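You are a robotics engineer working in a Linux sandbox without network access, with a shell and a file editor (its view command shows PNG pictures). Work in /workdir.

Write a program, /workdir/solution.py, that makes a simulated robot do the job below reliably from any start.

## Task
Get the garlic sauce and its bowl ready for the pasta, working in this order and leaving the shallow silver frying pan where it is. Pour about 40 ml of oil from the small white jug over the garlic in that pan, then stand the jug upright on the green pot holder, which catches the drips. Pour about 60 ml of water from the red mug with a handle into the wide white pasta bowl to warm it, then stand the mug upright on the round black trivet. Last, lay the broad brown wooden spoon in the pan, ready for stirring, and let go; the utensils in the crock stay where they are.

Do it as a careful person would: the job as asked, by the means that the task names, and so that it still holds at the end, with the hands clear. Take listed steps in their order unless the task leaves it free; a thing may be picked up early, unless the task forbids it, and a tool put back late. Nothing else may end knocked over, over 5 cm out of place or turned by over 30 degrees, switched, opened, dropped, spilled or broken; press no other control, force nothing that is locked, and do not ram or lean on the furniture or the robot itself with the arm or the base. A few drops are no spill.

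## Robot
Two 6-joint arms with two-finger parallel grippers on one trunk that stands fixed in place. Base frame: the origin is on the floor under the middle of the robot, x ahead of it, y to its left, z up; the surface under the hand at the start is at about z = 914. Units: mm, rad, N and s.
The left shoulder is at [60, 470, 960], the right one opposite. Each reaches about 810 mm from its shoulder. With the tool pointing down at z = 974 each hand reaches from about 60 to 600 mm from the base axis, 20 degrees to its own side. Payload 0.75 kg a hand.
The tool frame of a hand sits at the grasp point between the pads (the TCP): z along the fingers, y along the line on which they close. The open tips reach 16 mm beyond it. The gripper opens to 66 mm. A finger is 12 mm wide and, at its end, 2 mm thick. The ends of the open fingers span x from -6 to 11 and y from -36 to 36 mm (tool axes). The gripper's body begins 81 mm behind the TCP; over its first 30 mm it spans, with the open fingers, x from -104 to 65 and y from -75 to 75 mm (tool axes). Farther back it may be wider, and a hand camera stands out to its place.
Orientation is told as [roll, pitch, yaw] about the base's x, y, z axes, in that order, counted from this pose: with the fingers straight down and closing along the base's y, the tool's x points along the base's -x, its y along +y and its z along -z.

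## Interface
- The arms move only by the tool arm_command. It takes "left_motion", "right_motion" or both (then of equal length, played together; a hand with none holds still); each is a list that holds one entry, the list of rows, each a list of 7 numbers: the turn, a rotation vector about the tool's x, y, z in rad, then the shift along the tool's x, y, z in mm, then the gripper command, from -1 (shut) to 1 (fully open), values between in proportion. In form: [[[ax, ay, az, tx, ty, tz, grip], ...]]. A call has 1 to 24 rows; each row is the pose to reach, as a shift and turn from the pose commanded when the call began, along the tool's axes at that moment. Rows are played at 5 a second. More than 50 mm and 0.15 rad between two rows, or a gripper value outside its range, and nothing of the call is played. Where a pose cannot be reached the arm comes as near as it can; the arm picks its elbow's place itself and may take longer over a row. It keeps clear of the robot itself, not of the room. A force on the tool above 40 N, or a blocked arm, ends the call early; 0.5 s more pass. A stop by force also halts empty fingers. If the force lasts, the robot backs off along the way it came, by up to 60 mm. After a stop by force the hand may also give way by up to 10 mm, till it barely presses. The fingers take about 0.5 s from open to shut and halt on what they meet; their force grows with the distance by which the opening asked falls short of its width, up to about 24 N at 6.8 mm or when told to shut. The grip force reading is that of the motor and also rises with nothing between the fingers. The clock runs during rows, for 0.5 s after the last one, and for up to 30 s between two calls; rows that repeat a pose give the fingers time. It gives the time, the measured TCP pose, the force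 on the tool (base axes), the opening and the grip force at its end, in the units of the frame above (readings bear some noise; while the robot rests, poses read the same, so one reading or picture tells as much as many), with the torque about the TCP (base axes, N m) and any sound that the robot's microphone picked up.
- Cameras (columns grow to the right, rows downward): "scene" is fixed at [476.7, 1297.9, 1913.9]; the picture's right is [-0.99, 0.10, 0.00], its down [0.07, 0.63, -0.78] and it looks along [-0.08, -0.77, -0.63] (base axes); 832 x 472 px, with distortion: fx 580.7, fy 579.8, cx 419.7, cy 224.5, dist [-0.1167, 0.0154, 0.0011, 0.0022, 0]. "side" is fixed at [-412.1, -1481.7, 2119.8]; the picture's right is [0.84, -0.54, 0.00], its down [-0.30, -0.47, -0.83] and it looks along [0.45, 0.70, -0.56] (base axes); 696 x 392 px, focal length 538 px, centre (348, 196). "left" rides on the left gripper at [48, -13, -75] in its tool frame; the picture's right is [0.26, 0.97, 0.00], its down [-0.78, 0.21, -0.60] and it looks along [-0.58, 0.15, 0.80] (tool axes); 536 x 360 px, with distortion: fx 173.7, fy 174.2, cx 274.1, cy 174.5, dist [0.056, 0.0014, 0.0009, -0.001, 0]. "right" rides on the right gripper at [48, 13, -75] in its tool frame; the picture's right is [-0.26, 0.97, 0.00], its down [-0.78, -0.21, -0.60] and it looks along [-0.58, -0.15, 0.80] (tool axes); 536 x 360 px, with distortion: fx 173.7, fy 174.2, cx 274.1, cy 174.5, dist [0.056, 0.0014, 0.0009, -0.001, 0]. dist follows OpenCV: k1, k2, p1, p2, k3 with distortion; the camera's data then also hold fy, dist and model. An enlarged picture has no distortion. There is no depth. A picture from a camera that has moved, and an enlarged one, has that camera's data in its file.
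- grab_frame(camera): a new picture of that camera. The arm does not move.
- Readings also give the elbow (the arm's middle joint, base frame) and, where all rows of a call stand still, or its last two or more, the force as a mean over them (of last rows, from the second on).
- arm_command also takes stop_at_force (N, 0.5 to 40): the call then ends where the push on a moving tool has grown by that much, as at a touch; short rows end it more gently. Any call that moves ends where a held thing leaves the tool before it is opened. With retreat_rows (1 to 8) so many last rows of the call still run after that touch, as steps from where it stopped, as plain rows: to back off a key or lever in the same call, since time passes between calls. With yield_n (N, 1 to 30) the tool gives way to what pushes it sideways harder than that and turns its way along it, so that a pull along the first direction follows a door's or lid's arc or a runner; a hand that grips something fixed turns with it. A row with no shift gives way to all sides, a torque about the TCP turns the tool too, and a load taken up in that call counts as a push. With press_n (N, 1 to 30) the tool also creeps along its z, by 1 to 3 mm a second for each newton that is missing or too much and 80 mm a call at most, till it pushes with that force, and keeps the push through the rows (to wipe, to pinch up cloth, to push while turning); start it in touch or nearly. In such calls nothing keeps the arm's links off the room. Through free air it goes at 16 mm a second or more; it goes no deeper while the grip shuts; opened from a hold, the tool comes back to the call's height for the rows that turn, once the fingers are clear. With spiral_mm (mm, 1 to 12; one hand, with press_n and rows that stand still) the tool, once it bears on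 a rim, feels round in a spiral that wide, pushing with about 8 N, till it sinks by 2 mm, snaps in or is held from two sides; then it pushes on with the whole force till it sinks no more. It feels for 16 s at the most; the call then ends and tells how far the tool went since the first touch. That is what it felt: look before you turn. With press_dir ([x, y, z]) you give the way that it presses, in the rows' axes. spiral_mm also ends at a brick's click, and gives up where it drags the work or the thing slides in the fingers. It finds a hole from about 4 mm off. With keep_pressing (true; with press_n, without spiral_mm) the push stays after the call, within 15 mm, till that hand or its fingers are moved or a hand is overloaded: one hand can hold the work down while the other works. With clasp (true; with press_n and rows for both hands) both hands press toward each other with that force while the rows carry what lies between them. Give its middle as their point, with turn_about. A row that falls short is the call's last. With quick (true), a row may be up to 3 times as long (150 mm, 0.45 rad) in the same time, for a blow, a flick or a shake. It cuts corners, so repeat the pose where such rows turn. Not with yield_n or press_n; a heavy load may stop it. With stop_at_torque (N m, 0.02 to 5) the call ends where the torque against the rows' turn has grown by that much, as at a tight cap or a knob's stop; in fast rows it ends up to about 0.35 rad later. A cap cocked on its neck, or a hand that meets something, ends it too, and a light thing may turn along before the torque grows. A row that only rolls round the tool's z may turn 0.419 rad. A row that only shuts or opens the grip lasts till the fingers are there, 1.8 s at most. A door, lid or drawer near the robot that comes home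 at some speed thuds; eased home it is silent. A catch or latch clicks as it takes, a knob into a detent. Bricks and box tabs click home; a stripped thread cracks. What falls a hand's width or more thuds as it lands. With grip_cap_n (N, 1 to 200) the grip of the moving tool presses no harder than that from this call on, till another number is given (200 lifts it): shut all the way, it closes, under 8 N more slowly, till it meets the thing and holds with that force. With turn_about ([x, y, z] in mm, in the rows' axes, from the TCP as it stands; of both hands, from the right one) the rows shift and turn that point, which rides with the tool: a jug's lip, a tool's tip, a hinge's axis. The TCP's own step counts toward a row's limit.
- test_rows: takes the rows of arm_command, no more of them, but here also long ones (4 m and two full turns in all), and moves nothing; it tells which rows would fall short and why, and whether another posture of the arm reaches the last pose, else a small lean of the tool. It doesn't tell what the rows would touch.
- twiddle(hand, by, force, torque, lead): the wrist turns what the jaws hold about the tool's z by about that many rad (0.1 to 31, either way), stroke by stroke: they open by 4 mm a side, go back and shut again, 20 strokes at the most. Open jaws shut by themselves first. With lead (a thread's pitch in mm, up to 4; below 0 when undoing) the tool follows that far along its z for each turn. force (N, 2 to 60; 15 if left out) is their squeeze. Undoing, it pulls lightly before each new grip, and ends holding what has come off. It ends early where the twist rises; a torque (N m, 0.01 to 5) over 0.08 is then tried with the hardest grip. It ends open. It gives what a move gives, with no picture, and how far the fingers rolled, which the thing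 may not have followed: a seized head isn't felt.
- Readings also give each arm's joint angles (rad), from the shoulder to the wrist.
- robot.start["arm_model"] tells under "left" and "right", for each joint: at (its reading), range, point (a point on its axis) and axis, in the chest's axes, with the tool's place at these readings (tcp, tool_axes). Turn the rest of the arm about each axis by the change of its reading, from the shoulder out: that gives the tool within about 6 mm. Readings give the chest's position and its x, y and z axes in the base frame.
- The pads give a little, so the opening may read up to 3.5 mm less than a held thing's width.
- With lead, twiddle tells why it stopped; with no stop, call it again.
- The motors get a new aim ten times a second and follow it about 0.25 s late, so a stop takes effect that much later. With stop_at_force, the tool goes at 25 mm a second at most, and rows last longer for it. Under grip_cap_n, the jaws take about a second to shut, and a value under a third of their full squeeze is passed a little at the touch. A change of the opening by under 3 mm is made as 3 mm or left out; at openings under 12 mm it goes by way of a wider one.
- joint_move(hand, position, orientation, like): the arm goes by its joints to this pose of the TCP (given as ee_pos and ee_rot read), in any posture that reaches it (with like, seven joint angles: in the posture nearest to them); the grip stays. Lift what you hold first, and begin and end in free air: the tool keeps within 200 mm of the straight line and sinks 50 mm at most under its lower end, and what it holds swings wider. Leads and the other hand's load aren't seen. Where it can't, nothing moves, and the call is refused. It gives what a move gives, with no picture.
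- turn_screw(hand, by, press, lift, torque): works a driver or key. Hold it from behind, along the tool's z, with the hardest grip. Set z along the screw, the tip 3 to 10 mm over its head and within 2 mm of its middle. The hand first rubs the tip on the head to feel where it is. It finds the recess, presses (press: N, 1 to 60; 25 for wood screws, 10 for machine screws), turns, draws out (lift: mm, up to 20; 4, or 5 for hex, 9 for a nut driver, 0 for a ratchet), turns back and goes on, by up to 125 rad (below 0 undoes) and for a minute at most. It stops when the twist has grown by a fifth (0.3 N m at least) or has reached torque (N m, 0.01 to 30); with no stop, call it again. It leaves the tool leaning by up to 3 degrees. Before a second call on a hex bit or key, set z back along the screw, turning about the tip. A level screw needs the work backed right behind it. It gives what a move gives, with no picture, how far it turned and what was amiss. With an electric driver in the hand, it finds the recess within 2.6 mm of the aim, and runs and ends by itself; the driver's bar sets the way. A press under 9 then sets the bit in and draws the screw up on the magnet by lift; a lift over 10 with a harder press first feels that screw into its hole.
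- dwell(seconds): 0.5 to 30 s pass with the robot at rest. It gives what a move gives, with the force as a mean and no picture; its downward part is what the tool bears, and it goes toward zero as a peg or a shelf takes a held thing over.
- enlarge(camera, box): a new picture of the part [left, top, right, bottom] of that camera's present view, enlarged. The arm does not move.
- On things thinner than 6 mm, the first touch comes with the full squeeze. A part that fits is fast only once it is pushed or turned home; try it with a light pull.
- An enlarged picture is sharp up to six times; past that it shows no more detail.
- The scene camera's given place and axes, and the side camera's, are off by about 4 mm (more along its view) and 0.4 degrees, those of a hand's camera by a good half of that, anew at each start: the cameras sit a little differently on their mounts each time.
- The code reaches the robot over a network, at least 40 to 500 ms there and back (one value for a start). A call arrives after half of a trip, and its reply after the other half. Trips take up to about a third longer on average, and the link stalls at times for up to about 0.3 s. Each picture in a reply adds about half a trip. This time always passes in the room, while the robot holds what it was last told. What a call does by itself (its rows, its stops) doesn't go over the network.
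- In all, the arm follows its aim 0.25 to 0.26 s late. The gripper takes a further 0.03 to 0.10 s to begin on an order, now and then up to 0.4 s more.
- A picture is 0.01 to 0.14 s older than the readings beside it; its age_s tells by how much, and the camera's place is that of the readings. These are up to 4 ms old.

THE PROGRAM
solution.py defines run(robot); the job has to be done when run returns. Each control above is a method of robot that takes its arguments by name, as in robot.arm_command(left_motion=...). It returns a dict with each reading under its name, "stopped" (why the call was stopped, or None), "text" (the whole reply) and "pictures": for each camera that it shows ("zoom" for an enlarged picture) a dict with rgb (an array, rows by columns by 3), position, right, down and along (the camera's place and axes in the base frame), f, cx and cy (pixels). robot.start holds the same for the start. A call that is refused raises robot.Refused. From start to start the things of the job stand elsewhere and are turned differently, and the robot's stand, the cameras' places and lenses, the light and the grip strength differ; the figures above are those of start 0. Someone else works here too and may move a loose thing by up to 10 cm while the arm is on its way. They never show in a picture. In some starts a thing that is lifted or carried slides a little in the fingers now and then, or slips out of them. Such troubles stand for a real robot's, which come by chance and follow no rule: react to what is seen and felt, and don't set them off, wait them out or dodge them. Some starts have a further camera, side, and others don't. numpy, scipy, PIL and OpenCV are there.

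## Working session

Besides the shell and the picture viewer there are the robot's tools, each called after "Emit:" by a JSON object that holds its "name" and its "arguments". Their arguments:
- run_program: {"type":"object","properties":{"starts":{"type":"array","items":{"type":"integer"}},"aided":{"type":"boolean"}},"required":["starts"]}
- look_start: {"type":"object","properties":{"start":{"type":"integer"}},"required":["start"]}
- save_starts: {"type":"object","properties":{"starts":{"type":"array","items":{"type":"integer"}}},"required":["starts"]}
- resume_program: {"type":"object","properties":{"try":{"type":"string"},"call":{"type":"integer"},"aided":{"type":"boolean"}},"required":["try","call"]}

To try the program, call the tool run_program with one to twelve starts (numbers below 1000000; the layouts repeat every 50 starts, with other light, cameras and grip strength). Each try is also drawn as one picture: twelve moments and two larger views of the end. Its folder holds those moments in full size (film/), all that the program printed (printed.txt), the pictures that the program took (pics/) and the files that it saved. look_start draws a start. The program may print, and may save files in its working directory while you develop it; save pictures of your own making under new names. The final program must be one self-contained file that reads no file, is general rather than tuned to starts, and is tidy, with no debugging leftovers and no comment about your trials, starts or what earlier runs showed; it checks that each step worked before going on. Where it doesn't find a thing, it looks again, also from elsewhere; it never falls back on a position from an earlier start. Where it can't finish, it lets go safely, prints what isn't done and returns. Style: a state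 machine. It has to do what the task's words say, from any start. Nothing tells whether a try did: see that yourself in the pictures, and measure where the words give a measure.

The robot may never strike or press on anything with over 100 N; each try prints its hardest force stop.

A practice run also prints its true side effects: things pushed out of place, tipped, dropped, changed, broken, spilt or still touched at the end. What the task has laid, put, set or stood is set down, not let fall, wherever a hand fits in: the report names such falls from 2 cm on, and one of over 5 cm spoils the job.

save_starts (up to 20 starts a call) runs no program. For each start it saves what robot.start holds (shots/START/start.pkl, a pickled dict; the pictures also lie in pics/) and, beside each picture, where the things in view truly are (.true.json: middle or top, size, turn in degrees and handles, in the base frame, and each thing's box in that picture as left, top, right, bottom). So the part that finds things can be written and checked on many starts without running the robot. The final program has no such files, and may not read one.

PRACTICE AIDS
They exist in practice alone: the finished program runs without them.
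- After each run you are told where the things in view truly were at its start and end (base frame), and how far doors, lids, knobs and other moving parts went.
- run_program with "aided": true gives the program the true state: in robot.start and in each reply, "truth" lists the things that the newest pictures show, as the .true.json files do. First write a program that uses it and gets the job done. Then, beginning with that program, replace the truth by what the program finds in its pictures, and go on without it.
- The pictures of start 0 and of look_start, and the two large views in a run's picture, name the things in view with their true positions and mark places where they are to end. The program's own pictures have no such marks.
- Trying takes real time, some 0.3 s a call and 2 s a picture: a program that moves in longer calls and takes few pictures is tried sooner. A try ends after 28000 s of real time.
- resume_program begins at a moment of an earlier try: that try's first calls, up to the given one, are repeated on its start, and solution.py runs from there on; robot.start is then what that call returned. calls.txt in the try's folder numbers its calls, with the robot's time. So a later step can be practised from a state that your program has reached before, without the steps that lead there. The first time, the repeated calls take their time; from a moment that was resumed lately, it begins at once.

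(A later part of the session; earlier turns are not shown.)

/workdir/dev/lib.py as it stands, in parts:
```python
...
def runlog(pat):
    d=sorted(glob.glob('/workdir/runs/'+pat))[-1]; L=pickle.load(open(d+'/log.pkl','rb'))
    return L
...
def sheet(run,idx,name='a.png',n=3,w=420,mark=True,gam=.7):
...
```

```bash
cd /workdir; cat src/e_arm.py src/f_plan.py
```

```text
# ---------------------------------------------------------------- arms

class Link:
    """The robot and its newest readings."""

    def __init__(self, robot):
        self.robot, self.readings = robot, robot.start

    def move(self, control, **arguments):
        self.readings = getattr(self.robot, control)(**arguments)
        return self.readings.get("stopped")

    def picture(self, camera, box=None):
        reply = self.robot.grab_frame(camera=camera) if box is None else self.robot.enlarge(camera=camera, box=box)
        return Picture(reply["pictures"][camera if box is None else "zoom"])


def box_around(picture, points, margin):
    pixels = picture.project(points)
    corners = np.clip([pixels.min(0) - margin, pixels.max(0) + margin], [[0, 0], [20, 20]], [picture.size - 20, picture.size])
    return corners.astype(int).ravel().tolist()


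class Arm:
    """One arm, commanded in true poses. The joints read wrong by constant offsets, which it learns from pictures."""
    ERROR_SPREAD = np.r_[[0.05] * 6, [0.008] * 3, [3.0] * 3, [4.0] * 3]    # joints, tool turn, tool shift, base shift

    def __init__(self, link, side):
        self.link, self.side, self.grip, self.load = link, side, 1.0, None
        self.errors, self.sightings, self.line_views = np.zeros(15), [], []
        self.view = Picture(link.readings["pictures"][side])
        self.command = self.read_pose
        self.mount = inv(self.read_pose) @ self.view.pose
        self.pinches = cache(lambda vessel: rim_pinches(vessel, self.mount[:3, 3]))

    @property
    def read_pose(self):
        angles, position = (self.link.readings[f"{self.side}_ee_{key}"] for key in ("rot", "pos"))
        return pose(Rotation.from_euler("xyz", angles).as_matrix() @ DOWN, position)

    @property
    def joints(self):
        coarse = np.delete(np.array(self.link.readings[f"{self.side}_joint angles"], float), 2)
        fine = inverse_kinematics(self.side, self.read_pose, np.zeros(6))[0]
        return fine if abs(fine - coarse).max() < 0.03 else coarse

    @property
    def gap(self):
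        return self.link.readings[f"{self.side}_finger_gap"]

    @property
    def tool(self):
        return self.tool_at(self.joints)

    def tool_at(self, joints, errors=None):
        errors = self.errors if errors is None else errors
        tool = forward_kinematics(self.side, joints + errors[..., :6])[0] @ pose(rot(errors[..., 6:9]), errors[..., 9:12])
        return shifted(tool, errors[..., 12:])

    def joints_for(self, tools):
        ideal = shifted(tools, -self.errors[12:]) @ inv(pose(rot(self.errors[6:9]), self.errors[9:12]))
        return inverse_kinematics(self.side, ideal, self.errors[:6])

    def balls(self):
        """Balls (x, y, z, radius) that cover the arm and what it holds."""
        shoulder, elbow, wrist = forward_kinematics(self.side, self.joints)[1]
        links = np.vstack([np.linspace([*shoulder, 80], [*elbow, 60], 8), np.linspace([*elbow, 50], [*wrist, 40], 8)])
        hand = HAND_BALLS if self.load is None else np.vstack([HAND_BALLS, [*apply(self.load[1], self.load[0].middle), 55]])
        return np.vstack([links, np.column_stack([apply(self.tool, hand[:, :3]), hand[:, 3]])])

    # learning the errors

    def sight(self, picture, seen, known, doubt):
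        """Learn from a frame that lies at `known` and showed at `seen` in this picture."""
        self.sightings.append((self.joints, self.mount @ inv(picture.pose) @ seen, known, np.asarray(doubt, float)))
        self.fit_errors()

    def sight_lines(self, picture):
        lines, lengths = straight_lines(picture)
        self.line_views.append((self.joints, lines, line_spread(lengths)))

    def search_errors(self):
        """Find the offsets that make the room's edges run along its three directions in all views."""
        random = np.random.default_rng(0)
        trials = random.normal(size=(4000, 15)) * self.ERROR_SPREAD
        for blur in (0.04, 0.025, 0.015, 0.01, 0.005):
            score = -1.5 * ((trials / self.ERROR_SPREAD) ** 2).sum(1)
            for joints, lines, spread in self.line_views:
                misses = line_errors(lines, (self.tool_at(joints, trials) @ self.mount)[:, :3, :3])
                score += (np.exp(-0.5 * misses ** 2 / (spread ** 2 + blur ** 2)) / np.sqrt(spread / 0.02)).sum(1)
            best = trials[np.argsort(-score)[:30]]
            trials = np.vstack([best, np.repeat(best, 30, 0) + random.normal(size=(900, 15)) * self.ERROR_SPREAD * blur * 10])
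        self.errors = np.r_[best[0, :9], np.zeros(6)]
        self.fit_errors()

    def fit_errors(self):
        def residuals(scaled):
            errors = scaled * self.ERROR_SPREAD
            parts = [scaled]
            for joints, lines, spread in self.line_views:
                tool = self.tool_at(joints, errors)
                misses = line_errors(lines, (tool @ self.mount)[:3, :3]) / spread
                parts += [0.4 * misses / np.sqrt(1 + misses ** 2 / 2), (tool - self.tool_at(joints, 0 * errors))[:3, 3] / 20]
            for joints, in_tool, known, doubt in self.sightings:
                misses = difference(self.tool_at(joints, errors) @ in_tool, known) / doubt
                parts.append(misses / np.sqrt(1 + (misses ** 2).sum() / 25))
            return np.concatenate(parts)

        self.errors = least_squares(residuals, self.errors / self.ERROR_SPREAD, max_nfev=25).x * self.ERROR_SPREAD

    # pictures

    def picture(self, points=None):
        """A picture from the hand at its true pose; with points, an enlarged one around them."""
        tool, gap = self.tool, self.gap
        self.view.pose = tool @ self.mount
        picture = self.link.picture(self.side, None if points is None else box_around(self.view, points, 14))
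        picture.pose = tool @ inv(self.read_pose) @ picture.pose
        picture.hidden = lambda p: behind_fingers(apply(inv(tool), p), self.mount[:3, 3], gap)
        return picture

    # motion

    def swing(self, joints, halvings=3):
        """Go by the joints to a posture, through free air. A long or refused swing is made in halves."""
        start, stopped = self.joints, "the way is too long"
        if abs(joints - start)[0] < 1.3 or not halvings:
            goal = forward_kinematics(self.side, joints)[0]
            angles = Rotation.from_matrix(goal[:3, :3] @ DOWN).as_euler("xyz")
            try:
                stopped = self.link.move("joint_move", hand=self.side, position=goal[:3, 3].tolist(),
                                         orientation=angles.tolist(), like=np.insert(joints, 2, 0).tolist())
                self.command, halvings = self.read_pose if stopped else goal, 0
            except self.link.robot.Refused as refusal:
                stopped = str(refusal)
        if halvings:
            self.swing((start + joints) / 2, halvings - 1)
            self.swing(joints, halvings - 1)
        elif stopped:
            raise Trouble(f"the {self.side} arm did not get through: {stopped}")

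    def play(self, commands):
        """Play commanded poses as rows, to their end."""
        rows, last = [], self.command
        for command in commands:
            rows += list(between(last, command, 48, 0.145))
            last = command
        for first in range(0, len(rows), 24):
            steps = inv(self.command) @ np.array(rows[first:first + 24])
            motion = np.column_stack([rotvec(steps[:, :3, :3]), steps[:, :3, 3], np.full(len(steps), self.grip)])
            stopped = self.link.move("arm_command", **{f"{self.side}_motion": [motion.tolist()]})
            self.command = self.read_pose if stopped else self.command @ steps[-1]
            if stopped:
                raise Trouble(f"the {self.side} arm {stopped}")

    def friction(self, joints):
        """How far the aim has to lead each joint to move it one way and the other: most where it lifts the arm."""
        tool, (shoulder, elbow, wrist) = forward_kinematics(self.side, joints)
        lever = (0.3 * elbow + 0.5 * wrist + 0.2 * tool[:3, 3] - shoulder) @ polar(1, MIRROR[self.side] * joints[0])
        weight = np.array([0, lever / 900, 0.2, 0, 0, 0]) * isinstance(self.load and self.load[0], Vessel)
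        return (np.radians([-0.2, -0.55 - 0.0054 * abs(lever), -0.85, -0.2, -0.35, -0.15] - weight),
                np.radians([0.2, 0.1, 0.15, 0.2, 0.25, 0.15] - weight))

    def follow(self, tools, extra=0.0):
        """Lead the tool through true poses, one a row."""
        path, slack = self.joints_for(np.asarray(tools))
        steps = np.diff(np.vstack([self.joints, path]), axis=0)
        if slack.min() < -0.06 or abs(steps).max() > 1.0:
            raise Trouble(f"the way is out of the {self.side} arm's reach")
        lead, aims = wrap(inverse_kinematics(self.side, self.command, np.zeros(6))[0] - self.joints), []
        for joints, step in zip(path, steps):
            lead = np.clip(lead + 8 * step, *self.friction(joints))
            aims.append(joints + lead + extra)
        self.play(forward_kinematics(self.side, np.array(aims))[0])

    def go(self, tools, mm=25, rad=0.1):
        """Straight moves through true poses."""
        way = [self.tool]
        for tool in np.reshape(tools, (-1, 4, 4)):
            way += list(between(way[-1], tool, mm, rad))
        self.follow(way[1:])

    def settle(self, tool, mm=2.0, rad=0.012):
        """Make up for what the soft joints still miss, until the tool rests at the pose."""
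        extra = np.zeros(6)
        for _ in range(3):
            miss = difference(self.tool, tool)
            if norm(miss[3:]) < mm and norm(miss[:3]) < rad:
                break
            extra = extra + np.clip(0.6 * (self.joints_for(tool)[0] - self.joints), -0.01, 0.01)
            self.follow([tool] * 2, extra)

    def set_grip(self, opening, rows=3):
        self.grip = float(np.clip(opening / 33 - 1, -1, 1))
        self.play([self.command] * rows)


# ---------------------------------------------------------------- planning

# Balls (x, y, z, radius) that cover the hand, in tool axes. The first six are the fingers.
HAND_BALLS = np.array([(0, s * y, z, r) for y, z, r in ((16, 6, 11), (22, -22, 18), (28, -52, 26)) for s in (1, -1)]
                      + [(0, y, -95, 31) for y in (-50, -17, 17, 50)]
                      + [(-93, 0, -122, 37), (-55, 0, -112, 30), (54, 0, -95, 27), (0, 0, -135, 40), (0, 0, -175, 40),
                         (0, 0, -215, 45)], float)
# What stands tall behind the work, as blocks (x0, y0, x1, y1, radius, top) measured from the pan's middle:
# the pots on the back burners, their handles, and the things along the wall.
BACKGROUND = np.array([(222, 55, 222, -80, 118, 1065), (222, -435, 222, -435, 112, 1128), (93, -477, 93, -393, 10, 1048),
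                       (222, 55, 183, 203, 22, 1062), (222, 55, 183, -227, 22, 1062), (243, 253, 243, 253, 45, 962),
                       (380, 200, 380, 1000, 110, 1110)], float)
PAN_HANDLE = np.array([-60, -115, -147, -277, 16, 1024], float)
Pinches = namedtuple("Pinches", "grasps costs sights")
Pour = namedtuple("Pour", "lip heading spot rise pull first")
Leg = namedtuple("Leg", "planner grasp pour place stands")
Stands = namedtuple("Stands", "frames costs")


def blocks_of(shape, place):
    """The upright blocks with round ends that a thing takes up."""
    x, y, z = place[:3, 3]
    blocks = [(x, y, x, y, shape.reach, z + shape.height + 3)]
    if isinstance(shape, Vessel):
        blocks.append((x, y, *apply(place, 68 * X)[:2], 9, z + shape.height - 7))
    if shape is PAN:
        blocks.append(PAN_HANDLE + [x, y, x, y, 0, 0])
    return blocks


def ball_clearance(centres, radii, blocks):
    """The least free distance of each set of balls from the counter and the blocks."""
    start, span = blocks[:, :2], blocks[:, 2:4] - blocks[:, :2]
    offset = centres[..., None, :2] - start
    along = np.clip((offset * span).sum(-1) / ((span ** 2).sum(-1) + 1e-9), 0, 1)
    aside, above = norm(offset - along[..., None] * span, axis=-1) - blocks[:, 4], centres[..., 2:] - blocks[:, 5]
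    distance = np.where((aside > 0) & (above > 0), np.hypot(aside, above), np.maximum(aside, above))
    return (np.minimum(distance.min(-1), centres[..., 2] - COUNTER) - radii).min(-1)


def arm_clearance(side, joints, tools, blocks):
    elbow, wrist = np.moveaxis(forward_kinematics(side, joints)[1][..., 1:, None, :], -3, 0)
    forearm = elbow + np.array([[0.3], [0.55], [0.8]]) * (wrist - elbow)
    hand = apply(tools.reshape(-1, 4, 4), HAND_BALLS[:, :3]).reshape(tools.shape[:-2] + (-1, 3))
    own_body = norm((hand - SHOULDER[side])[..., :2], axis=-1).min(-1) - 130
    return np.minimum(own_body, ball_clearance(np.concatenate([hand, forearm], -2), np.r_[HAND_BALLS[:, 3], [42] * 3], blocks))


def vessel_clearance(vessel, frames, blocks):
    rings = [polar(vessel.profile(height) - 6, around(10), height) for height in (6, 35, 65, vessel.height - 6)]
    centres = apply(frames.reshape(-1, 4, 4), np.vstack(rings + [vessel.handle[8:24:5]]))
    return ball_clearance(centres, 7, blocks).reshape(frames.shape[:-2])


def rim_pinch(vessel, azimuth, lean, flip):
    """The tool's pose, in the vessel's axes, with one finger inside the wall and one outside."""
    sine, cosine, depth = abs(np.sin(lean)), np.cos(lean), 35 - 15 * abs(lean)
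    sunk = depth - 16 * cosine - 6 * sine
    behind = (sunk + 10 * sine) / (cosine - 0.25 * sine)
    front, back = 16 * sine + 6 * cosine, behind * sine + (10 + 0.25 * behind) * cosine
    radius = vessel.profile(vessel.height - 10) - vessel.wall / 2
    position = [radius - (front + back) ** 2 / radius / 24, np.sign(lean) * (back - front) / 2, vessel.height - sunk]
    tool = pose(spin(X, lean) @ spin(Z, np.pi / 2) @ DOWN @ spin(Z, np.pi * flip), position)
    slant = (vessel.profile(vessel.height) - vessel.profile(vessel.height - depth - 5)) / depth
    return pose(spin(Z, azimuth)) @ turned(tool, min(1.5 * slant, 0) * Y, apply(tool, 7 * Z))


def lips_for(vessel, grasp, eye):
    """The places on the rim to pour over with this grasp, and their costs.

    They lie across from the pinch, or the weight would twist the vessel in the fingers, and in view of the hand's camera.
    """
    away = bearing(grasp[:3, 3]) + np.pi
    lips = np.pi + np.linspace(-0.5, 0.5, 7) if vessel.spout else away + np.linspace(-0.25, 0.25, 3)
    points = vessel.inner_wall(np.arange(25, 65, 10)[:, None, None], lips[:, None] + np.linspace(-1.5, 1.5, 13))
    view = (vessel.open_to(points, apply(grasp, eye)) & ~behind_fingers(apply(inv(grasp), points), eye, 5)).mean((0, 2))
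    twist = abs(wrap(lips - away))
    usable = (view > 0.05) & (abs(wrap(lips)) > 0.9) & (twist < 0.7)
    return lips[usable], (12 * ramp(view, 0.35, 0.1) ** 1.5 + 3 * twist)[usable]


def rim_pinches(vessel, eye):
    """All usable pinches, each with its cost and the further cost of pouring with it."""
    finger = np.array([(s * (6 + (16 - z) / 4), y, z) for s in (-1, 0, 1) for y in (-22, -12, -2, 2, 12, 22) for z in (16, 6, -4, -16)])
    pinches = []
    for lean in np.arange(-vessel.most_lean, vessel.most_lean + 0.01, 0.15):
        for flip in (0, 1):
            for azimuth in around(24):
                grasp = rim_pinch(vessel, azimuth, lean, flip)
                beside_handle = norm(apply(grasp, finger)[:, None] - vessel.handle, axis=-1).min() > 12
                if beside_handle and (not vessel.spout or abs(azimuth) < 1.9):
                    cost = 3 * max(abs(lean) - 0.3, 0) + 0.6 * abs(azimuth) * bool(vessel.spout)
                    pinches.append((grasp, cost, lips_for(vessel, grasp, eye)[1].min(initial=np.inf)))
    return Pinches(*map(np.array, zip(*pinches)))


def hover(tools, height=45):
    """The poses from which the fingers slide along their length to these."""
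    return shifted(tools, -tools[..., :3, 2] * height / np.maximum(-tools[..., 2:3, 2], 0.6))


def tilted(vessel, pour, tilt):
    """The vessel's pose at a tilt: from the first tilt on, its lip is over the spot and all of it above the spot."""
    lip, heading, spot, rise, pull, first = (np.asarray(part) for part in pour)
    rotation = spin(Z, heading) @ spin(Y, tilt) @ spin(Z, -lip)
    heights = np.linspace(0, vessel.height, 11)
    edge = vessel.radius(vessel.height, lip)
    drop = (np.multiply.outer(np.cos(tilt), vessel.height - heights)
            + np.asarray(np.sin(tilt))[..., None] * (vessel.profile(heights) - edge[..., None])).max(-1)
    position = spot + np.maximum(drop, rise)[..., None] * Z + ramp(tilt, first, 0.0)[..., None] * pull
    return pose(rotation, position - (rotation @ polar(edge, lip, vessel.height)[..., None])[..., 0])


class Planner:
    """Finds poses and ways for one arm among the things. `care` scales the margins that it demands."""

    def __init__(self, arm, blocks, care=1.0):
        self.arm, self.blocks, self.care = arm, np.array(blocks, float), care

    def homeward(self, position):
        return unit((SHOULDER[self.arm.side] - position) * [1, 1, 0])

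    def margin(self, tools, vessel=None, frames=None, stride=0.7):
        """For each row of tool poses: 1 where all is roomy, below 0 where the row can't be passed through."""
        joints, slack = self.arm.joints_for(tools)
        slack = np.minimum(slack, joints[..., 2] - 0.62 - 0.1 * self.care)    # a straight elbow reads false forces
        steady = abs(np.diff(joints, axis=-2)).max((-1, -2), initial=0) < stride
        margin = np.array(np.where(steady, np.minimum((slack.min(-1) - 0.08 * self.care) / 0.3, 1), -1))
        open_rows = margin > 0
        if open_rows.any():
            free = arm_clearance(self.arm.side, joints[open_rows], tools[open_rows], self.blocks)
            if vessel:
                free = np.minimum(free, vessel_clearance(vessel, frames[open_rows], self.blocks) + 4)
            margin[open_rows] = np.minimum(margin[open_rows], (free.min(-1) - 8 - 6 * self.care) / 15)
        return margin

    def holds(self, grasps, frames):
        """What it costs to take or leave the vessel with each grasp at each of the poses where it may stand."""
        costs = []
        for grasp in grasps:
            tools = frames @ grasp
            margin = self.margin(np.stack([hover(tools), tools], 1))
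            costs.append(np.where(margin > 0, 1.5 * (1 - margin), np.inf))
        return np.array(costs)

    def pours(self, vessel, grasp, target, place, tilts):
        """Ways to pour into the target with this grasp over this range of tilts, with their costs, the best first."""
        (lips, sights), home = lips_for(vessel, grasp, self.arm.mount[:3, 3]), self.homeward(place[:3, 3])
        if not len(lips):
            return []
        k, heading, aside, rise = (a.reshape(-1, 1) for a in np.meshgrid(range(len(lips)), around(30), target.aim, [20, 50, 80]))
        spot = apply(place, (target.height + 20) * Z) + aside[..., None] * home + polar(target.lead, heading)
        options = Pour(lips[k], heading, spot, rise, 0 * spot, tilts[0] + 0 * heading)
        cost = (aside / 40 + rise / 50 + sights[k])[:, 0]
        frames = tilted(vessel, options, np.array(tilts))
        margin = self.margin(frames @ grasp, vessel, frames, stride=2.5)
        best = np.repeat([k for k in np.argsort(cost - 1.5 * margin) if margin[k] > 0][:30], 4)
        if not len(best):
            return []
        pull = np.resize([0, 70, 140, 210], len(best))
        options = Pour(*(part[best] for part in options))._replace(pull=pull[:, None, None] * home)
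        frames = tilted(vessel, options, np.linspace(0, tilts[1], 13))
        margin = self.margin(frames @ grasp, vessel, frames, stride=0.45)
        cost = cost[best] + pull / 300 + 1.5 * (1 - margin)
        return [(cost[k], Pour(*(part[k, 0] for part in options))) for k in np.argsort(cost) if margin[k] > 0]

    def route(self, vessel, grasp, start, end):
        """Poses that carry the vessel upright from start to end, over or round the things between."""
        def raised(frame, height, pull):
            rise = max(height - frame[2, 3], 0)
            return shifted(frame, rise * Z + pull * self.homeward(frame[:3, 3]) * ramp(rise, 0, 40))

        turn = difference(start, end)[2]
        for height in COUNTER + np.array([130, 90, 50]):
            for leave, arrive, bow in ((0, 0, 0), (50, 0, 0), (0, 50, 0), (60, 60, 0), (130, 0, 0), (0, 130, 0), (130, 130, 0),
                                       (40, 40, 90), (40, 40, -90)):
                first, last = raised(start, height, leave), raised(end, height, arrive)
                span = (last - first)[:3, 3]
                for angle in (turn, turn - 2 * np.pi * np.sign(turn)):
                    middle = nudged(first, np.r_[angle / 2 * Z, span / 2 + bow * unit(np.cross(Z, span))])
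                    corners = [start, first, middle, last, end]
                    frames = np.concatenate([between(a, b, 14, 0.07) for a, b in zip(corners, corners[1:])])
                    lifted = frames.copy()
                    lifted[:, 2, 3] = np.maximum(frames[:, 2, 3], COUNTER + 40)
                    if self.margin((frames @ grasp)[None], vessel, lifted[None], stride=0.35)[0] > 0:
                        return frames
        return None

    def linked(self, vessel, grasp, start, pours, stands):
        """The cheapest of the pours and of the stands that routes join up: the cost and the leg."""
        costs = stands.costs + self.holds([grasp], stands.frames)[0]
        for pour_cost, pour in pours[:9:3]:
            middle = start if pour is None else tilted(vessel, pour, 0.0)
            if pour is None or self.route(vessel, grasp, start, middle) is not None:
                turns = abs(wrap(bearing(stands.frames[:, :3, 0]) - bearing(middle[:3, 0])))
                for k in np.argsort(costs + 0.15 * turns)[:4]:
                    if costs[k] < np.inf and self.route(vessel, grasp, middle, stands.frames[k]) is not None:
                        return pour_cost + costs[k], Leg(self, grasp, pour, stands.frames[k], stands)
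        return np.inf, None


def standing(vessel, spots, blocks):
    """The poses in which the vessel has room on the spots (x, y, z, cost), and their costs."""
    spots = np.repeat(np.reshape(spots, (-1, 4)), 24, 0)
    frames = pose(spin(Z, np.resize(around(24), len(spots))), spots[:, :3])
    room = vessel_clearance(vessel, shifted(frames, 30 * Z), blocks) > 14 if len(spots) else []
    return Stands(frames[room], spots[room, 3])


def next_leg(planners, vessel, start, goals, rests, pouring):
    """The first leg of the cheapest way to take the vessel, pour from it if that is still to do, and stand it on a goal.

    A leg is all that one grasp does. Between legs the vessel stands on one of the rests.
    """
    (goals, goal_costs), (rests, rest_costs) = (standing(vessel, spots, planners[0].blocks) for spots in (goals, rests))
    frames = np.concatenate([goals, rests])
    sets = [planner.arm.pinches(vessel) for planner in planners]
    owners = [planner for planner, pinches in zip(planners, sets) for _ in pinches.costs]
    grasps, costs, sights = (np.concatenate(parts) for parts in zip(*sets))
    holds = np.vstack([planner.holds(pinches.grasps, np.concatenate([start[None], frames])) for planner, pinches in zip(planners, sets)])
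    takes, holds = holds[:, 0] + costs, holds[:, 1:]
    pause = np.r_[goal_costs + 5, rest_costs + 5]
    ends = np.r_[goal_costs, rest_costs + np.inf]
    ends = np.minimum(ends, pause + (holds + (costs + (holds + ends).min(1, initial=np.inf))[:, None]).min(0))
    finishes = (holds + ends).min(1, initial=np.inf)
    arrivals = (takes[:, None] + holds).min(0) + pause
    detours = (holds + arrivals).min(1, initial=np.inf) + costs if pouring else np.inf + costs
    bounds = np.minimum(takes, detours) + finishes
    sights = sights if pouring else 0 * costs
    least, best = np.inf, None
    for g in np.argsort(bounds + sights):
        if bounds[g] + sights[g] + 1.5 * bool(pouring) >= least:
            break
        pours = owners[g].pours(vessel, grasps[g], *pouring) if pouring else [(0, None)]
        if not pours or bounds[g] + pours[0][0] >= least:
            continue
        if takes[g] <= detours[g]:
            cost, leg = owners[g].linked(vessel, grasps[g], start, pours, Stands(frames, takes[g] + ends))
        else:
            carrier = (takes[:, None] + holds + pause + holds[g]).min(1).argmin()
            onward = takes[carrier] + pause + holds[g] + costs[g] + finishes[g]
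            cost, leg = owners[carrier].linked(vessel, grasps[carrier], start, [(pours[0][0], None)], Stands(frames, onward))
        if cost < least:
            least, best = cost, leg
    return least, best
```

```bash
cd /workdir; cat src/g_kitchen.py src/h_cook.py dev/e14.py dev/t6.py dev/lib.py; cat dev/t19.py; cat runs/029_start21/notes.txt
```

```text
# ---------------------------------------------------------------- the kitchen

class Kitchen:
    """Where the things are, and the fixed cameras that find them."""

    def __init__(self, link, arms):
        self.link, self.arms = link, arms
        self.cameras = [name for name in ("scene", "side") if name in link.robot.start["pictures"]]
        self.places, self.turns, self.background = {}, {}, np.zeros((0, 6))

    def blocks(self, *left_out):
        return np.array([block for shape, place in self.places.items() if shape not in left_out
                         for block in blocks_of(shape, place)] + list(self.background))

    def picture(self, camera, box=None):
        """A picture from a fixed camera, set straight, with the arms and their loads masked out."""
        picture = self.link.picture(camera, box)
        mask = np.zeros(picture.size[::-1], np.uint8)
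        for *centre, radius in np.vstack([arm.balls() for arm in self.arms.values()]):
            size = (radius + 10) * picture.focal[0] / norm(centre - picture.eye)
            cv2.circle(mask, picture.project(np.array(centre)).astype(int).tolist(), int(size), 1, -1)

        def hidden(points):
            index = np.clip(picture.project(points).astype(int), 0, picture.size - 1)
            return mask[index[..., 1], index[..., 0]] > 0

        picture.hidden = hidden
        if camera not in self.turns:
            self.turns[camera] = fixed_camera_turn(picture)
        picture.pose = nudged(picture.pose, np.r_[self.turns[camera], 0, 0, 0])
        return picture

    def views(self):
        return {camera: self.picture(camera) for camera in self.cameras}

    def candidates(self, shape, views, spots):
        """Places where the shape may stand, the likeliest first: the score of each view, and the pose."""
        references = [counter_colour(picture) for picture in views.values()]
        seeds = [item for picture, reference in zip(views.values(), references)
                 for item in likely_places(picture, shape.plain, spots, reference)]
        found = []
        for _, seed in sorted(seeds, key=lambda item: -item[0])[:8]:
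            if all(norm((seed - place)[:3, 3]) > 35 for _, place in found):
                scores, places = map(np.array, zip(*(best_place(picture, shape.plain, grid_around(seed[:3, 3], 25, 2.5), reference)
                                                     for picture, reference in zip(views.values(), references))))
                position = np.average(places[:, :3, 3], 0, scores ** 2 + 1e-9)
                found.append((scores, pose(places[scores.argmax(), :3, :3], position)))
        return sorted(found, key=lambda item: -item[0].sum())

    def examine(self, vessel, views, guess):
        """Look closely whether the vessel stands near the guess; the best fit."""
        fits = [recognise(self.picture(camera, box_around(view, apply(guess, vessel.hull), 4)), vessel, guess, 0.005, 12)
                for camera, view in views.items() if view.shows(apply(guess, vessel.middle))]
        return max(fits, key=lambda fit: fit.support, default=Fit(guess, 0.0))

    def find(self, shape, views, spots):
        """Note where the shape stands, if it shows on or near one of the spots."""
        for scores, place in self.candidates(shape, views, spots)[:5]:
            if isinstance(shape, Vessel):
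                fit = self.examine(shape, views, place)
                note("examine", shape.name, scores, place[:3, 3], fit.support, fit.pose[:3, 3])
                if fit.support < 0.3:
                    continue
                place = pose(upright(fit.pose)[:3, :3], np.r_[fit.pose[:2, 3], place[2, 3]])
            elif scores.max() < 0.1:
                break
            note("found", shape.name, scores, place[:3, 3], np.degrees(bearing(place[:3, 0])))
            self.places[shape] = place
            return True
        return False


# ---------------------------------------------------------------- the job

PARK = np.array([-1.5, -0.6, 1.7, 0, 1.7, 0])
VIEWS = np.array([[0.1, -0.45, 1.55, 0, 1.4, 0], [0.75, -0.3, 1.35, 0.6, 1.75, 1.3], [0.65, -0.3, 1.35, -0.6, 1.75, -1.5],
                  [0.5, -0.45, 1.6, 0.1, 1.1, 2.9], [0.9, -0.25, 1.45, -0.3, 1.0, -2.6]])


GAUGE_TILTS, POUR_TILTS = (0.1, 0.35, 0.6), (1.02, 1.47)


class Cook:
    def __init__(self, robot):
        self.link = Link(robot)
        self.arms = {side: Arm(self.link, side) for side in SHOULDER}
        self.kitchen = Kitchen(self.link, self.arms)
        self.places = self.kitchen.places

    def calibrate(self, arm):
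        for joints in VIEWS:
            arm.swing(joints)
            arm.sight_lines(arm.picture())
        arm.search_errors()
        arm.swing(PARK)

    def survey(self):
        views = self.kitchen.views()
        for shape in (PAN, BOWL, TRIVET, HOLDER, MUG, JUG):
            if not self.kitchen.find(shape, views, worktop("right" if shape is PAN else "left")):
                raise Trouble(f"the {shape.name} was not found")
        x, y = self.places[PAN][:2, 3]
        self.kitchen.background = BACKGROUND + [x, y, x, y, 0, 0]

    def travel(self, arm, joints):
        """Swing an empty hand to a posture, by way of high ones if the direct way is not free."""
        def high(posture):
            return np.r_[posture[0], -0.45, 1.45, posture[3], min(posture[4], 1.7), posture[5]]

        start, blocks = arm.joints, self.kitchen.blocks()
        for way in ([joints], [high(joints), joints], [high(start), joints], [high(start), high(joints), joints]):
            postures = np.concatenate([np.linspace(a, b, 30) for a, b in zip([start] + way, way)])
            free = arm_clearance(arm.side, postures, arm.tool_at(postures), blocks)
            if (free > np.minimum(35, np.where(np.arange(len(free)) < len(free) / 2, free[0], free[-1]) - 3)).all():
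                break
        for posture in way:
            arm.swing(posture)

    def look_at(self, arm, vessel, doubt):
        """Measure a standing vessel with the hand's camera."""
        place, tool = self.places[vessel], arm.tool
        picture = arm.picture(apply(place, vessel.hull))
        if doubt > 8:
            fit = recognise(picture, vessel, place, 0.03, doubt)
        else:
            fit = fit_shape(picture, vessel, place, np.diag([0.012, 0.012, 0.05, doubt, doubt, 0.7 * doubt]))
        note("look", vessel.name, "support %.2f" % fit.support, "shift", difference(place, fit.pose) * [57, 57, 57, 1, 1, 1], picture=picture, shape=vessel, frame=fit.pose)
        if fit.support < 0.2:
            raise Trouble(f"the {vessel.name} is not where it was")
        arm.sight(picture, fit.pose, pose(upright(fit.pose)[:3, :3], np.r_[fit.pose[:2, 3], place[2, 3]]), [0.02, 0.02, 1, 50, 50, 3])
        self.places[vessel] = upright(arm.tool @ inv(tool) @ fit.pose)
        self.places[vessel][2, 3] = place[2, 3]
        return arm.tool @ inv(tool) @ fit.pose

    def approach(self, leg, vessel):
        arm, tool = leg.planner.arm, self.places[vessel] @ leg.grasp
        heights = [h for h in (130, 105, 80) if leg.planner.margin(np.array([[hover(tool, h), hover(tool)]]))[0] > 0] + [55]
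        self.travel(arm, arm.joints_for(hover(tool, heights[0] + 8))[0])
        self.look_at(arm, vessel, 12)

    def take(self, leg, vessel):
        arm, seen = leg.planner.arm, self.places[vessel]
        arm.set_grip(32)
        for height in (50, 0):
            for _ in range(4):
                arm.go(hover(seen @ leg.grasp, height), mm=12)
                arm.settle(hover(seen @ leg.grasp, height))
                seen = self.look_at(arm, vessel, 4)
                miss = difference(arm.tool, hover(seen @ leg.grasp, height))
                note("miss", miss * [57, 57, 57, 1, 1, 1])
                if norm(miss[3:]) < 2.5 + height / 30 and norm(miss[:3]) < 0.035:
                    break
        arm.set_grip(0, 5)
        note("gap", arm.gap)
        if not 2.5 < arm.gap < 12:
            raise Trouble(f"the fingers missed the {vessel.name}")
        arm.load = vessel, inv(arm.tool) @ seen

    def feel(self, arm):
        """Measure how the held vessel lies in the fingers; the picture."""
        (vessel, in_tool), tool = arm.load, arm.tool
        frame, picture = tool @ in_tool, arm.picture()
        fit = fit_in_hand(picture, vessel, frame, tool)
        tip = apply(inv(fit.pose) @ tool, 10 * Z)
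        note("in hand", "support %.2f" % fit.support, difference(np.eye(4), inv(frame) @ fit.pose)[:3] * 57, "tip", np.array([norm(tip[:2]), np.degrees(bearing(tip)), tip[2]]), "tilt %.1f gap %.1f" % (np.degrees(tilt_of(fit.pose)), arm.gap), picture=picture, shape=vessel, frame=fit.pose)
        arm.load = vessel, inv(tool) @ fit.pose
        return picture

    def refit(self, leg, pouring):
        """Plan the rest of a leg anew, with the grasp as it really is."""
        planner = leg.planner
        vessel, in_tool = planner.arm.load
        start, grasp = upright(planner.arm.tool @ in_tool), inv(in_tool)
        for planner.care in (1, 0.5, 0, -0.5):
            pours = planner.pours(vessel, grasp, *pouring) if pouring else [(0, None)]
            cost, new_leg = planner.linked(vessel, grasp, start, pours, leg.stands)
            note("refit", planner.care, len(pours), cost)
            if new_leg:
                return new_leg
        raise Trouble(f"no way was found for the {vessel.name}")

    def tip(self, arm, pour, tilt, speed=0.07):
        """Tilt the held vessel along the pour's path, and let it come to rest."""
        vessel, in_tool = arm.load
        now = (tilt_of(arm.tool @ in_tool))
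        tilts = np.linspace(now, tilt, int(abs(tilt - now) / speed) + 2)[1:]
        arm.follow(tilted(vessel, pour, np.r_[tilts, [tilt] * 3]) @ inv(in_tool))

    def gauge(self, arm, pour, tilts, expected, doubt):
        """Read the held vessel's filling at each of a few slight tilts."""
        vessel, scores = arm.load[0], {}
        for tilt in tilts:
            self.tip(arm, pour, tilt)
            self.feel(arm)
            frame = arm.tool @ arm.load[1]
            picture = arm.picture(apply(frame, vessel.inner_wall(np.array([[20], [70]]), around(12)).reshape(-1, 3)))
            scores[tilt] = filling_scores(picture, vessel, frame)
            note("gauge", tilt, VOLUMES[scores[tilt].argmax()], scores[tilt].max(), picture=picture, shape=vessel, frame=frame)
        return read_filling([scores[tilt] for tilt in sorted(tilts)], expected, doubt)

    def dose(self, arm, pour, amount):
        vessel = arm.load[0]
        before = self.gauge(arm, pour, GAUGE_TILTS, 115, 30)
        full, poured, clings, spare = np.nanmean(before), 0.0, 5.0, 0
        note("FULL", before)
        tilts = np.linspace(*POUR_TILTS, 60)
        capacities = np.array([vessel.capacity(pour.lip, tilt) for tilt in tilts])
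        for _ in range(4):
            kept = full - amount + spare
            tilt = np.interp(clings - kept, -capacities, tilts)
            self.tip(arm, pour, tilts[0])
            self.feel(arm)
            self.tip(arm, pour, tilt, 0.025)
            self.link.move("dwell", seconds=4)
            self.feel(arm)
            note("PEAK", np.degrees(tilt), np.degrees(tilt_of(arm.tool @ arm.load[1])))
            self.tip(arm, pour, tilts[0])
            after = self.gauge(arm, pour, GAUGE_TILTS[::-1], kept, 10)
            poured = np.nanmean(before - after)
            clings, spare = full - poured - np.interp(tilt, tilts, capacities), 0
            note("POURED", poured, after, before - after, "clings", clings)
            if poured > amount - 3:
                break
        self.tip(arm, pour, 0.0)
        return poured

    def carry(self, planner, end):
        arm = planner.arm
        vessel, in_tool = arm.load
        for planner.care in (1, 0.5, 0, -0.5):
            frames = planner.route(vessel, inv(in_tool), upright(arm.tool @ in_tool), end)
            if frames is not None:
                return arm.follow(frames @ inv(in_tool))
        raise Trouble(f"no way was found for the {vessel.name}")

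    def lower(self, arm, tool):
        """Lower what the hand holds until it rests, which should be at this pose of the tool."""
        arm.go(shifted(tool, 10 * Z), mm=5)
        for depth in np.arange(-7, 25, 3):
            before = arm.tool[2, 3]
            arm.follow([shifted(tool, -depth * Z)] * 2)
            height = arm.tool[2, 3] - tool[2, 3]
            note("lower", depth, (arm.tool - tool)[:3, 3], self.link.readings[arm.side + "_contact_force"])
            if height + depth > 3.5 + max(height, 0) / 2 and before - arm.tool[2, 3] < 1.5:
                return arm.follow([arm.tool] * 2)
        raise Trouble("nothing was felt under the load")

    def set_down(self, leg):
        arm = leg.planner.arm
        self.carry(leg.planner, shifted(leg.place, 25 * Z))
        vessel = arm.load[0]
        self.feel(arm)
        self.lower(arm, leg.place @ inv(arm.load[1]))
        self.places[vessel] = upright(arm.tool @ arm.load[1])
        self.places[vessel][2, 3] = leg.place[2, 3]
        arm.load = None
        arm.set_grip(32, 5)
        arm.go(hover(arm.tool, 70), mm=8)
        self.look_at(arm, vessel, 12)


def run2(robot):
    c=Cook(robot); c.arms['right'].swing(PARK); a=c.arms['left']; c.calibrate(a)
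    c.survey(); P=c.places
    for v,tg,goal,amount in [((JUG,PAN,HOLDER,40),(MUG,BOWL,TRIVET,60))[WHICH]]:
        STATE['tag']=v.name
        pl=Planner(a,c.kitchen.blocks(v)); g=P[goal][:3,3]; spots=np.array([[*(g+d*pl.homeward(g)+goal.top*Z),d/15] for d in (0,18,35)]); pouring=(BOWL,P[HOLDER if WHICH else TRIVET],POUR_TILTS)
        if v is JUG:
            s=a.pinches(v); keep=(s.sights<3)&(abs(s.grasps[:,2,2])>.97); a.pinches=lambda v: Pinches(*(x[keep] for x in s))
        cost,leg=next_leg([pl],v,P[v],spots,[],pouring); note(v.name,cost,'az',np.degrees(bearing(leg.grasp[:3,3])),'lean',np.arccos(-leg.grasp[2,2]),'head',np.degrees(leg.pour.heading),leg.pour.rise,leg.pour.pull)
        c.approach(leg,v); c.take(leg,v)
        a.go(shifted(a.tool,45*Z),mm=5); c.feel(a); leg=c.refit(leg,pouring); pour=leg.pour
        c.carry(pl,tilted(v,pour,0.)); print(v.name,c.dose(a,pour,amount))
        leg=c.refit(leg,None); c.set_down(leg)
from lib import *
L=runlog('010_start52'); arms=[fake_arm(L,s) for s in ('left','right')]
for a in arms: a.errors[:]=0
for s in [int(x) for x in sys.argv[1:]]:
    P=tplaces(truth(s)); x,y=P[PAN][:2,3]
    rests=[[x+dx,y+dy,914,0] for dx in (-135,-80,-20,40) for dy in (200,260)]
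    for v,tg,goal in ((JUG,PAN,HOLDER),(MUG,BOWL,TRIVET)):
        B=[b for sh,T in P.items() if sh is not v for b in blocks_of(sh,T)]+list(BACKGROUND+[x,y,x,y,0,0]); pls=[Planner(a,B,1) for a in arms]
        c=P[goal][:3,3]; spots=np.array([[*(c+d*pls[0].homeward(c)+goal.top*Z),d/15] for d in (0,18,35)]); pouring=(tg,P[tg],POUR_TILTS)
        for leg in range(4):
            t=time.time()
            cost,p=next_leg(pls[:1],v,P[v],spots,[],pouring)
            if cost>9: cost,p=next_leg(pls,v,P[v],spots,rests,pouring)
            if p is None: print(s,v.name,'none %.1fs'%(time.time()-t)); P[v]=pose(position=c); break
            G=p.grasp; txt='%2d %s %5s cost %.1f az %4.0f lean %.2f sight %.1f'%(s,v.name,p.planner.arm.side,cost,np.degrees(bearing(G[:3,3])),np.arccos(-G[2,2]),lips_for(v,G,p.planner.arm.mount[:3,3])[1].min(initial=9))
            if p.pour: txt+=' lip %4.0f head %4.0f aside %2.0f rise %.0f pull %3.0f'%(np.degrees(wrap(p.pour.lip-bearing(G[:3,3]))),np.degrees(p.pour.heading),norm((p.pour.spot-polar(tg.lead,p.pour.heading)-P[tg][:3,3])[:2]),p.pour.rise,norm(p.pour.pull)); pouring=None
            off=norm((p.place[:3,3]-c)[:2]); print(txt,'off %.0f  %.1fs'%(off,time.time()-t),flush=True); P[v]=p.place
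            if off<40 and not pouring: break
import sys,glob,pickle,time
sys.path.insert(0,'/workdir/dev')
for _f in sorted(glob.glob('/workdir/src/[a-y]_*.py')): exec(compile(open(_f).read(),_f,'exec'))
from common import *
np.set_printoptions(precision=2,suppress=True,linewidth=170)
def axis_of(t,off):
    a=np.radians(t['yaw']); return pose(spin(Z,a),[*(np.array(t['centre'][:2])-off*np.array([np.cos(a),np.sin(a)])),t['foot_top_z'][0]])
def tpose(T,v): return axis_of(T['milk jug'],17) if v is JUG else axis_of(T['mug'],19)
def dots(pic,P,col=(0,255,255),k=1,im=None,gam=.7):
    if im is None: im=cv2.resize((255*(pic.rgb/255.)**gam).astype(np.uint8),None,fx=k,fy=k,interpolation=cv2.INTER_CUBIC)
    for u in pic.project(P):
        if np.abs(u).max()<5000: cv2.circle(im,tuple(np.round(((u+.5)*k-.5)*8).astype(int)),7,col,-1,cv2.LINE_AA,3)
    return im
def show(pic,shape,T,**kw): return dots(pic,visible_outline(pic,shape,T).points,**kw)
def runlog(pat):
    d=sorted(glob.glob('/workdir/runs/'+pat))[-1]; L=pickle.load(open(d+'/log.pkl','rb'))
    return L
def pic_of(l):
    d=dict(l['pic']); d['rgb']=cv2.imdecode(d['rgb'],1); return Picture(d)
def logtruth(L):
    T={}
    for l in L:
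        for t in l['truth'] or []: T.setdefault(t['name'],t)
    return T
S10=[52,55,56,59,60,71,73,74,80,83]
class FakeLink:
    def __init__(s,L): s.L=L; s.cur=None
    def set(s,l): s.cur=l; s.readings=dict(l['read'])
    def picture(s,camera,box=None): return pic_of(s.cur)
def fake_arm(L,side):
    link=FakeLink(L); l=[l for l in L if l['camera']==side and not l['zoom']][0]; link.set(l); d=dict(l['pic']); d['rgb']=cv2.imdecode(d['rgb'],1)
    link.readings['pictures']={side:d}; return Arm(link,side)
def tplaces(T):
    def at(n,yaw=0,d=(0,0,0)): return pose(spin(Z,yaw),[*T[n]['centre'][:2],914])@pose(position=d)
    return {JUG:tpose(T,JUG),MUG:tpose(T,MUG),PAN:at('frying pan',0,(48,89,0)),BOWL:at('pasta bowl'),TRIVET:at('trivet'),HOLDER:at('pot holder',np.radians(T['pot holder']['yaw']),(0,-11,0))}
SH={s.name:s for s in (JUG,MUG,PAN,BOWL,TRIVET,HOLDER)}
def lpic(l):
    p=pic_of(l)
    if 'pose' in l:
        p.pose=l['pose']
        if l['camera'] in SHOULDER:
            c=l['camera']; mount=l['mount'][c]; r=l['read']; rp=pose(Rotation.from_euler("xyz",r[c+'_ee_rot']).as_matrix()@DOWN,r[c+'_ee_pos'])
            tool=p.pose@inv(pic_of(l).pose)@rp; p.tool=tool
            p.hidden=lambda q: behind_fingers(apply(inv(tool),q),mount[:3,3],r[c+'_finger_gap'])
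    return p
def sheet(run,idx,name='a.png',n=3,w=420,mark=True,gam=.7):
    L=runlog(run) if isinstance(run,str) else run; ims=[]
    for i in idx:
        l=L[i]; p=lpic(l); k=w/max(p.size)
        im=cv2.resize((255*(p.rgb/255.)**gam).astype(np.uint8),None,fx=k,fy=k,interpolation=cv2.INTER_AREA)
        if mark and l.get('shape') in SH: im=show(p,SH[l['shape']],l['frame'],k=k,im=im)
        ims.append(label(im,i))
    save(name,grid(ims,n))
from lev import *
ims=[]; want=sys.argv[1]
for run in sys.argv[2:]:
  L=runlog(run); print(run)
  for i,l in enumerate(L):
    if l.get('shape')!=want: continue
    v=SH[l['shape']]; f=l['frame']
    if l.get('peak'): print('  PEAK %.1f cap %.1f'%(np.degrees(tilt_of(f)),v.capacity(f[2,:3])),[t.get('tilt') for t in l['truth'] or [] if t['name'].endswith(want)])
    if l['note']!='gauge': continue
    p=lpic(l); V,s,o,N,P=measure(p,v,f)
    print(i,'tilt %.1f'%np.degrees(tilt_of(f)),[t.get('tilt') for t in l['truth'] or [] if t['name'].endswith(want)],'V %.1f score %.2f other %.2f N %.0f'%(V,s,o,N))
    ims.append(label(cv2.resize(dots(p,apply(f,P)[::3],gam=.55),None,fx=.5,fy=.5,interpolation=cv2.INTER_AREA),i))
save('a.png',grid(ims,6))
  9 found pan [0.26 0.37] [525.01 -47.1  914.  ] 0.0 
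  9 found bowl [0.53 0.62] [494.85 624.11 914.  ] 0.0 
  9 found trivet [0.24 0.36] [660.72 384.13 914.  ] 0.0 
  9 found pot holder [0.21 0.36] [446.98 382.72 914.  ] 0.0 
  9 examine mug [0.28 0.22] [582.01 224.27 914.  ] 0.498 [579.89 220.23 913.35] 
  9 found mug [0.28 0.22] [579.89 220.23 914.  ] -89.26 
  9 examine jug [0.36 0.18] [404.02 226.98 914.  ] 0.559 [402.52 224.17 915.43] 
  9 found jug [0.36 0.18] [402.52 224.17 914.  ] -1.267 
  9 jug 4.117 az 50.731 lean 0.173 head -144.0 20 [-138.59   19.81    0.  ] 
 11 look jug support 0.55 shift [ 0.41  0.2   0.07 -0.06 -2.59 -0.04] #11
 13 look jug support 0.47 shift [ 0.26  0.09 -0.11 -0.01 -0.43 -0.41] #12
 13 miss [ 0.32 -0.28  0.13  1.32 -0.87  1.29] 
 14 look jug support 0.48 shift [ 0.08  0.12 -0.42 -0.51 -0.42 -0.88] #13
 14 miss [-0.19 -0.25 -0.38 -0.77 -0.24  1.25] 
 15 gap 4.5 
 16 in hand support 0.46 [-1.36  1.1   7.33] tip [29.86 47.36 71.81] tilt 1.9 gap 4.5 #14
 16 refit 1 50 7.564 
 19 in hand support 0.53 [ 1.31  1.1  -3.17] tip [29.78 49.48 72.92] tilt 5.6 gap 4.0 #15
 19 gauge 0.1 100.5 0.403 #16
 20 in hand support 0.54 [-0.06  0.29  0.3 ] tip [29.53 49.82 73.26] tilt 19.3 gap 4.0 #17
 20 gauge 0.35 101.0 0.511 #18
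 21 in hand support 0.51 [-0.09  0.09  0.15] tip [29.15 48.58 73.08] tilt 33.8 gap 4.0 #19
 21 gauge 0.6 102.0 0.523 #20
 21 FULL [100.5 101.  102. ] 
 22 in hand support 0.45 [ 0.47 -0.12  0.45] tip [29.13 48.51 73.31] tilt 58.0 gap 4.0 #21
 24 in hand support 0.45 [-0.16  0.32 -0.63] tip [28.41 50.45 74.59] tilt 71.9 gap 4.0 #22
 24 PEAK 73.022 71.871 
 26 in hand support 0.49 [ 0.06 -0.08  0.84] tip [29.03 48.45 73.46] tilt 34.1 gap 4.0 #23
 26 gauge 0.6 76.0 0.439 #24
 27 in hand support 0.53 [-0.17 -0.12 -0.28] tip [29.19 48.69 73.32] tilt 20.0 gap 4.0 #25
 27 gauge 0.35 74.5 0.466 #26
 28 in hand support 0.52 [ 0.03 -0.38 -0.5 ] tip [29.5  49.94 73.05] tilt 6.0 gap 4.0 #27
 28 gauge 0.1 71.0 0.349 #28
 28 POURED 28.667 [71.  73.  73.5] [29.5 28.  28.5] clings 16.333 
 29 in hand support 0.43 [ 1.13  1.74 -2.2 ] tip [29.33 51.06 72.85] tilt 57.0 gap 4.0 #29
 31 in hand support 0.49 [-0.    0.34  2.09] tip [29.16 49.35 73.18] tilt 75.1 gap 4.0 #30
 31 PEAK 76.026 75.077 
 33 in hand support 0.53 [ 0.46  2.09 -0.75] tip [29.21 49.5  72.57] tilt 32.5 gap 4.0 #31
 33 gauge 0.6 169.5 0.072 #32
 34 in hand support 0.55 [-0.05 -0.    0.01] tip [29.34 49.03 72.66] tilt 19.5 gap 4.0 #33
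 34 gauge 0.35 120.0 0.186 #34
 35 in hand support 0.53 [ 0.04 -0.26 -0.26] tip [29.28 49.63 72.49] tilt 6.1 gap 4.0 #35
 35 gauge 0.1 93.0 0.017 #36
 35 POURED nan [nan nan nan] [nan nan nan] clings nan 
 36 in hand support 0.47 [0.49 0.07 1.61] tip [29.37 48.81 73.5 ] tilt 57.9 gap 4.0 #37
```

```bash
cd /workdir; export OMP_NUM_THREADS=1; grep -E "FULL|PEAK|POURED" runs/029_start{1,8,13}/notes.txt; cat > dev/t25.py <<'EOF'
from lib import *
L=runlog(sys.argv[1]); idx=[int(i) for i in sys.argv[2:]]
sheet(L,idx,n=3,w=420,mark=False,gam=.55)
EOF
cd dev; python3 t25.py 029_start21 24 26 28 32 34 36
```

```text
runs/029_start1/notes.txt: 24 FULL [83.5 82.5 84. ] 
runs/029_start1/notes.txt: 27 PEAK 77.871 77.441 
runs/029_start1/notes.txt: 31 POURED 31.833 [53.  52.  49.5] [30.5 30.5 34.5] clings 13.167 
runs/029_start1/notes.txt: 34 PEAK 80.422 78.052 
runs/029_start1/notes.txt: 38 POURED 35.5 [51.  50.  42.5] [32.5 32.5 41.5] clings 17.667 
runs/029_start1/notes.txt: 41 PEAK 81.971 81.008 
runs/029_start1/notes.txt: 45 POURED 44.0 [41.5 39.5 37. ] [42. 43. 47.] clings 13.667 
runs/029_start8/notes.txt: 23 FULL [100.   97.5 100. ] 
runs/029_start8/notes.txt: 26 PEAK 73.521 73.184 
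runs/029_start8/notes.txt: 30 POURED 41.833 [57.5 59.  55.5] [42.5 38.5 44.5] clings 3.167 
runs/029_start13/notes.txt: 28 FULL [85.  85.  84.5] 
runs/029_start13/notes.txt: 31 PEAK 77.431 77.272 
runs/029_start13/notes.txt: 35 POURED 31.833 [53.5 53.  52.5] [31.5 32.  32. ] clings 13.167 
runs/029_start13/notes.txt: 38 PEAK 79.939 79.707 
runs/029_start13/notes.txt: 42 POURED 38.833 [46.5 45.5 46. ] [38.5 39.5 38.5] clings 14.333 
```

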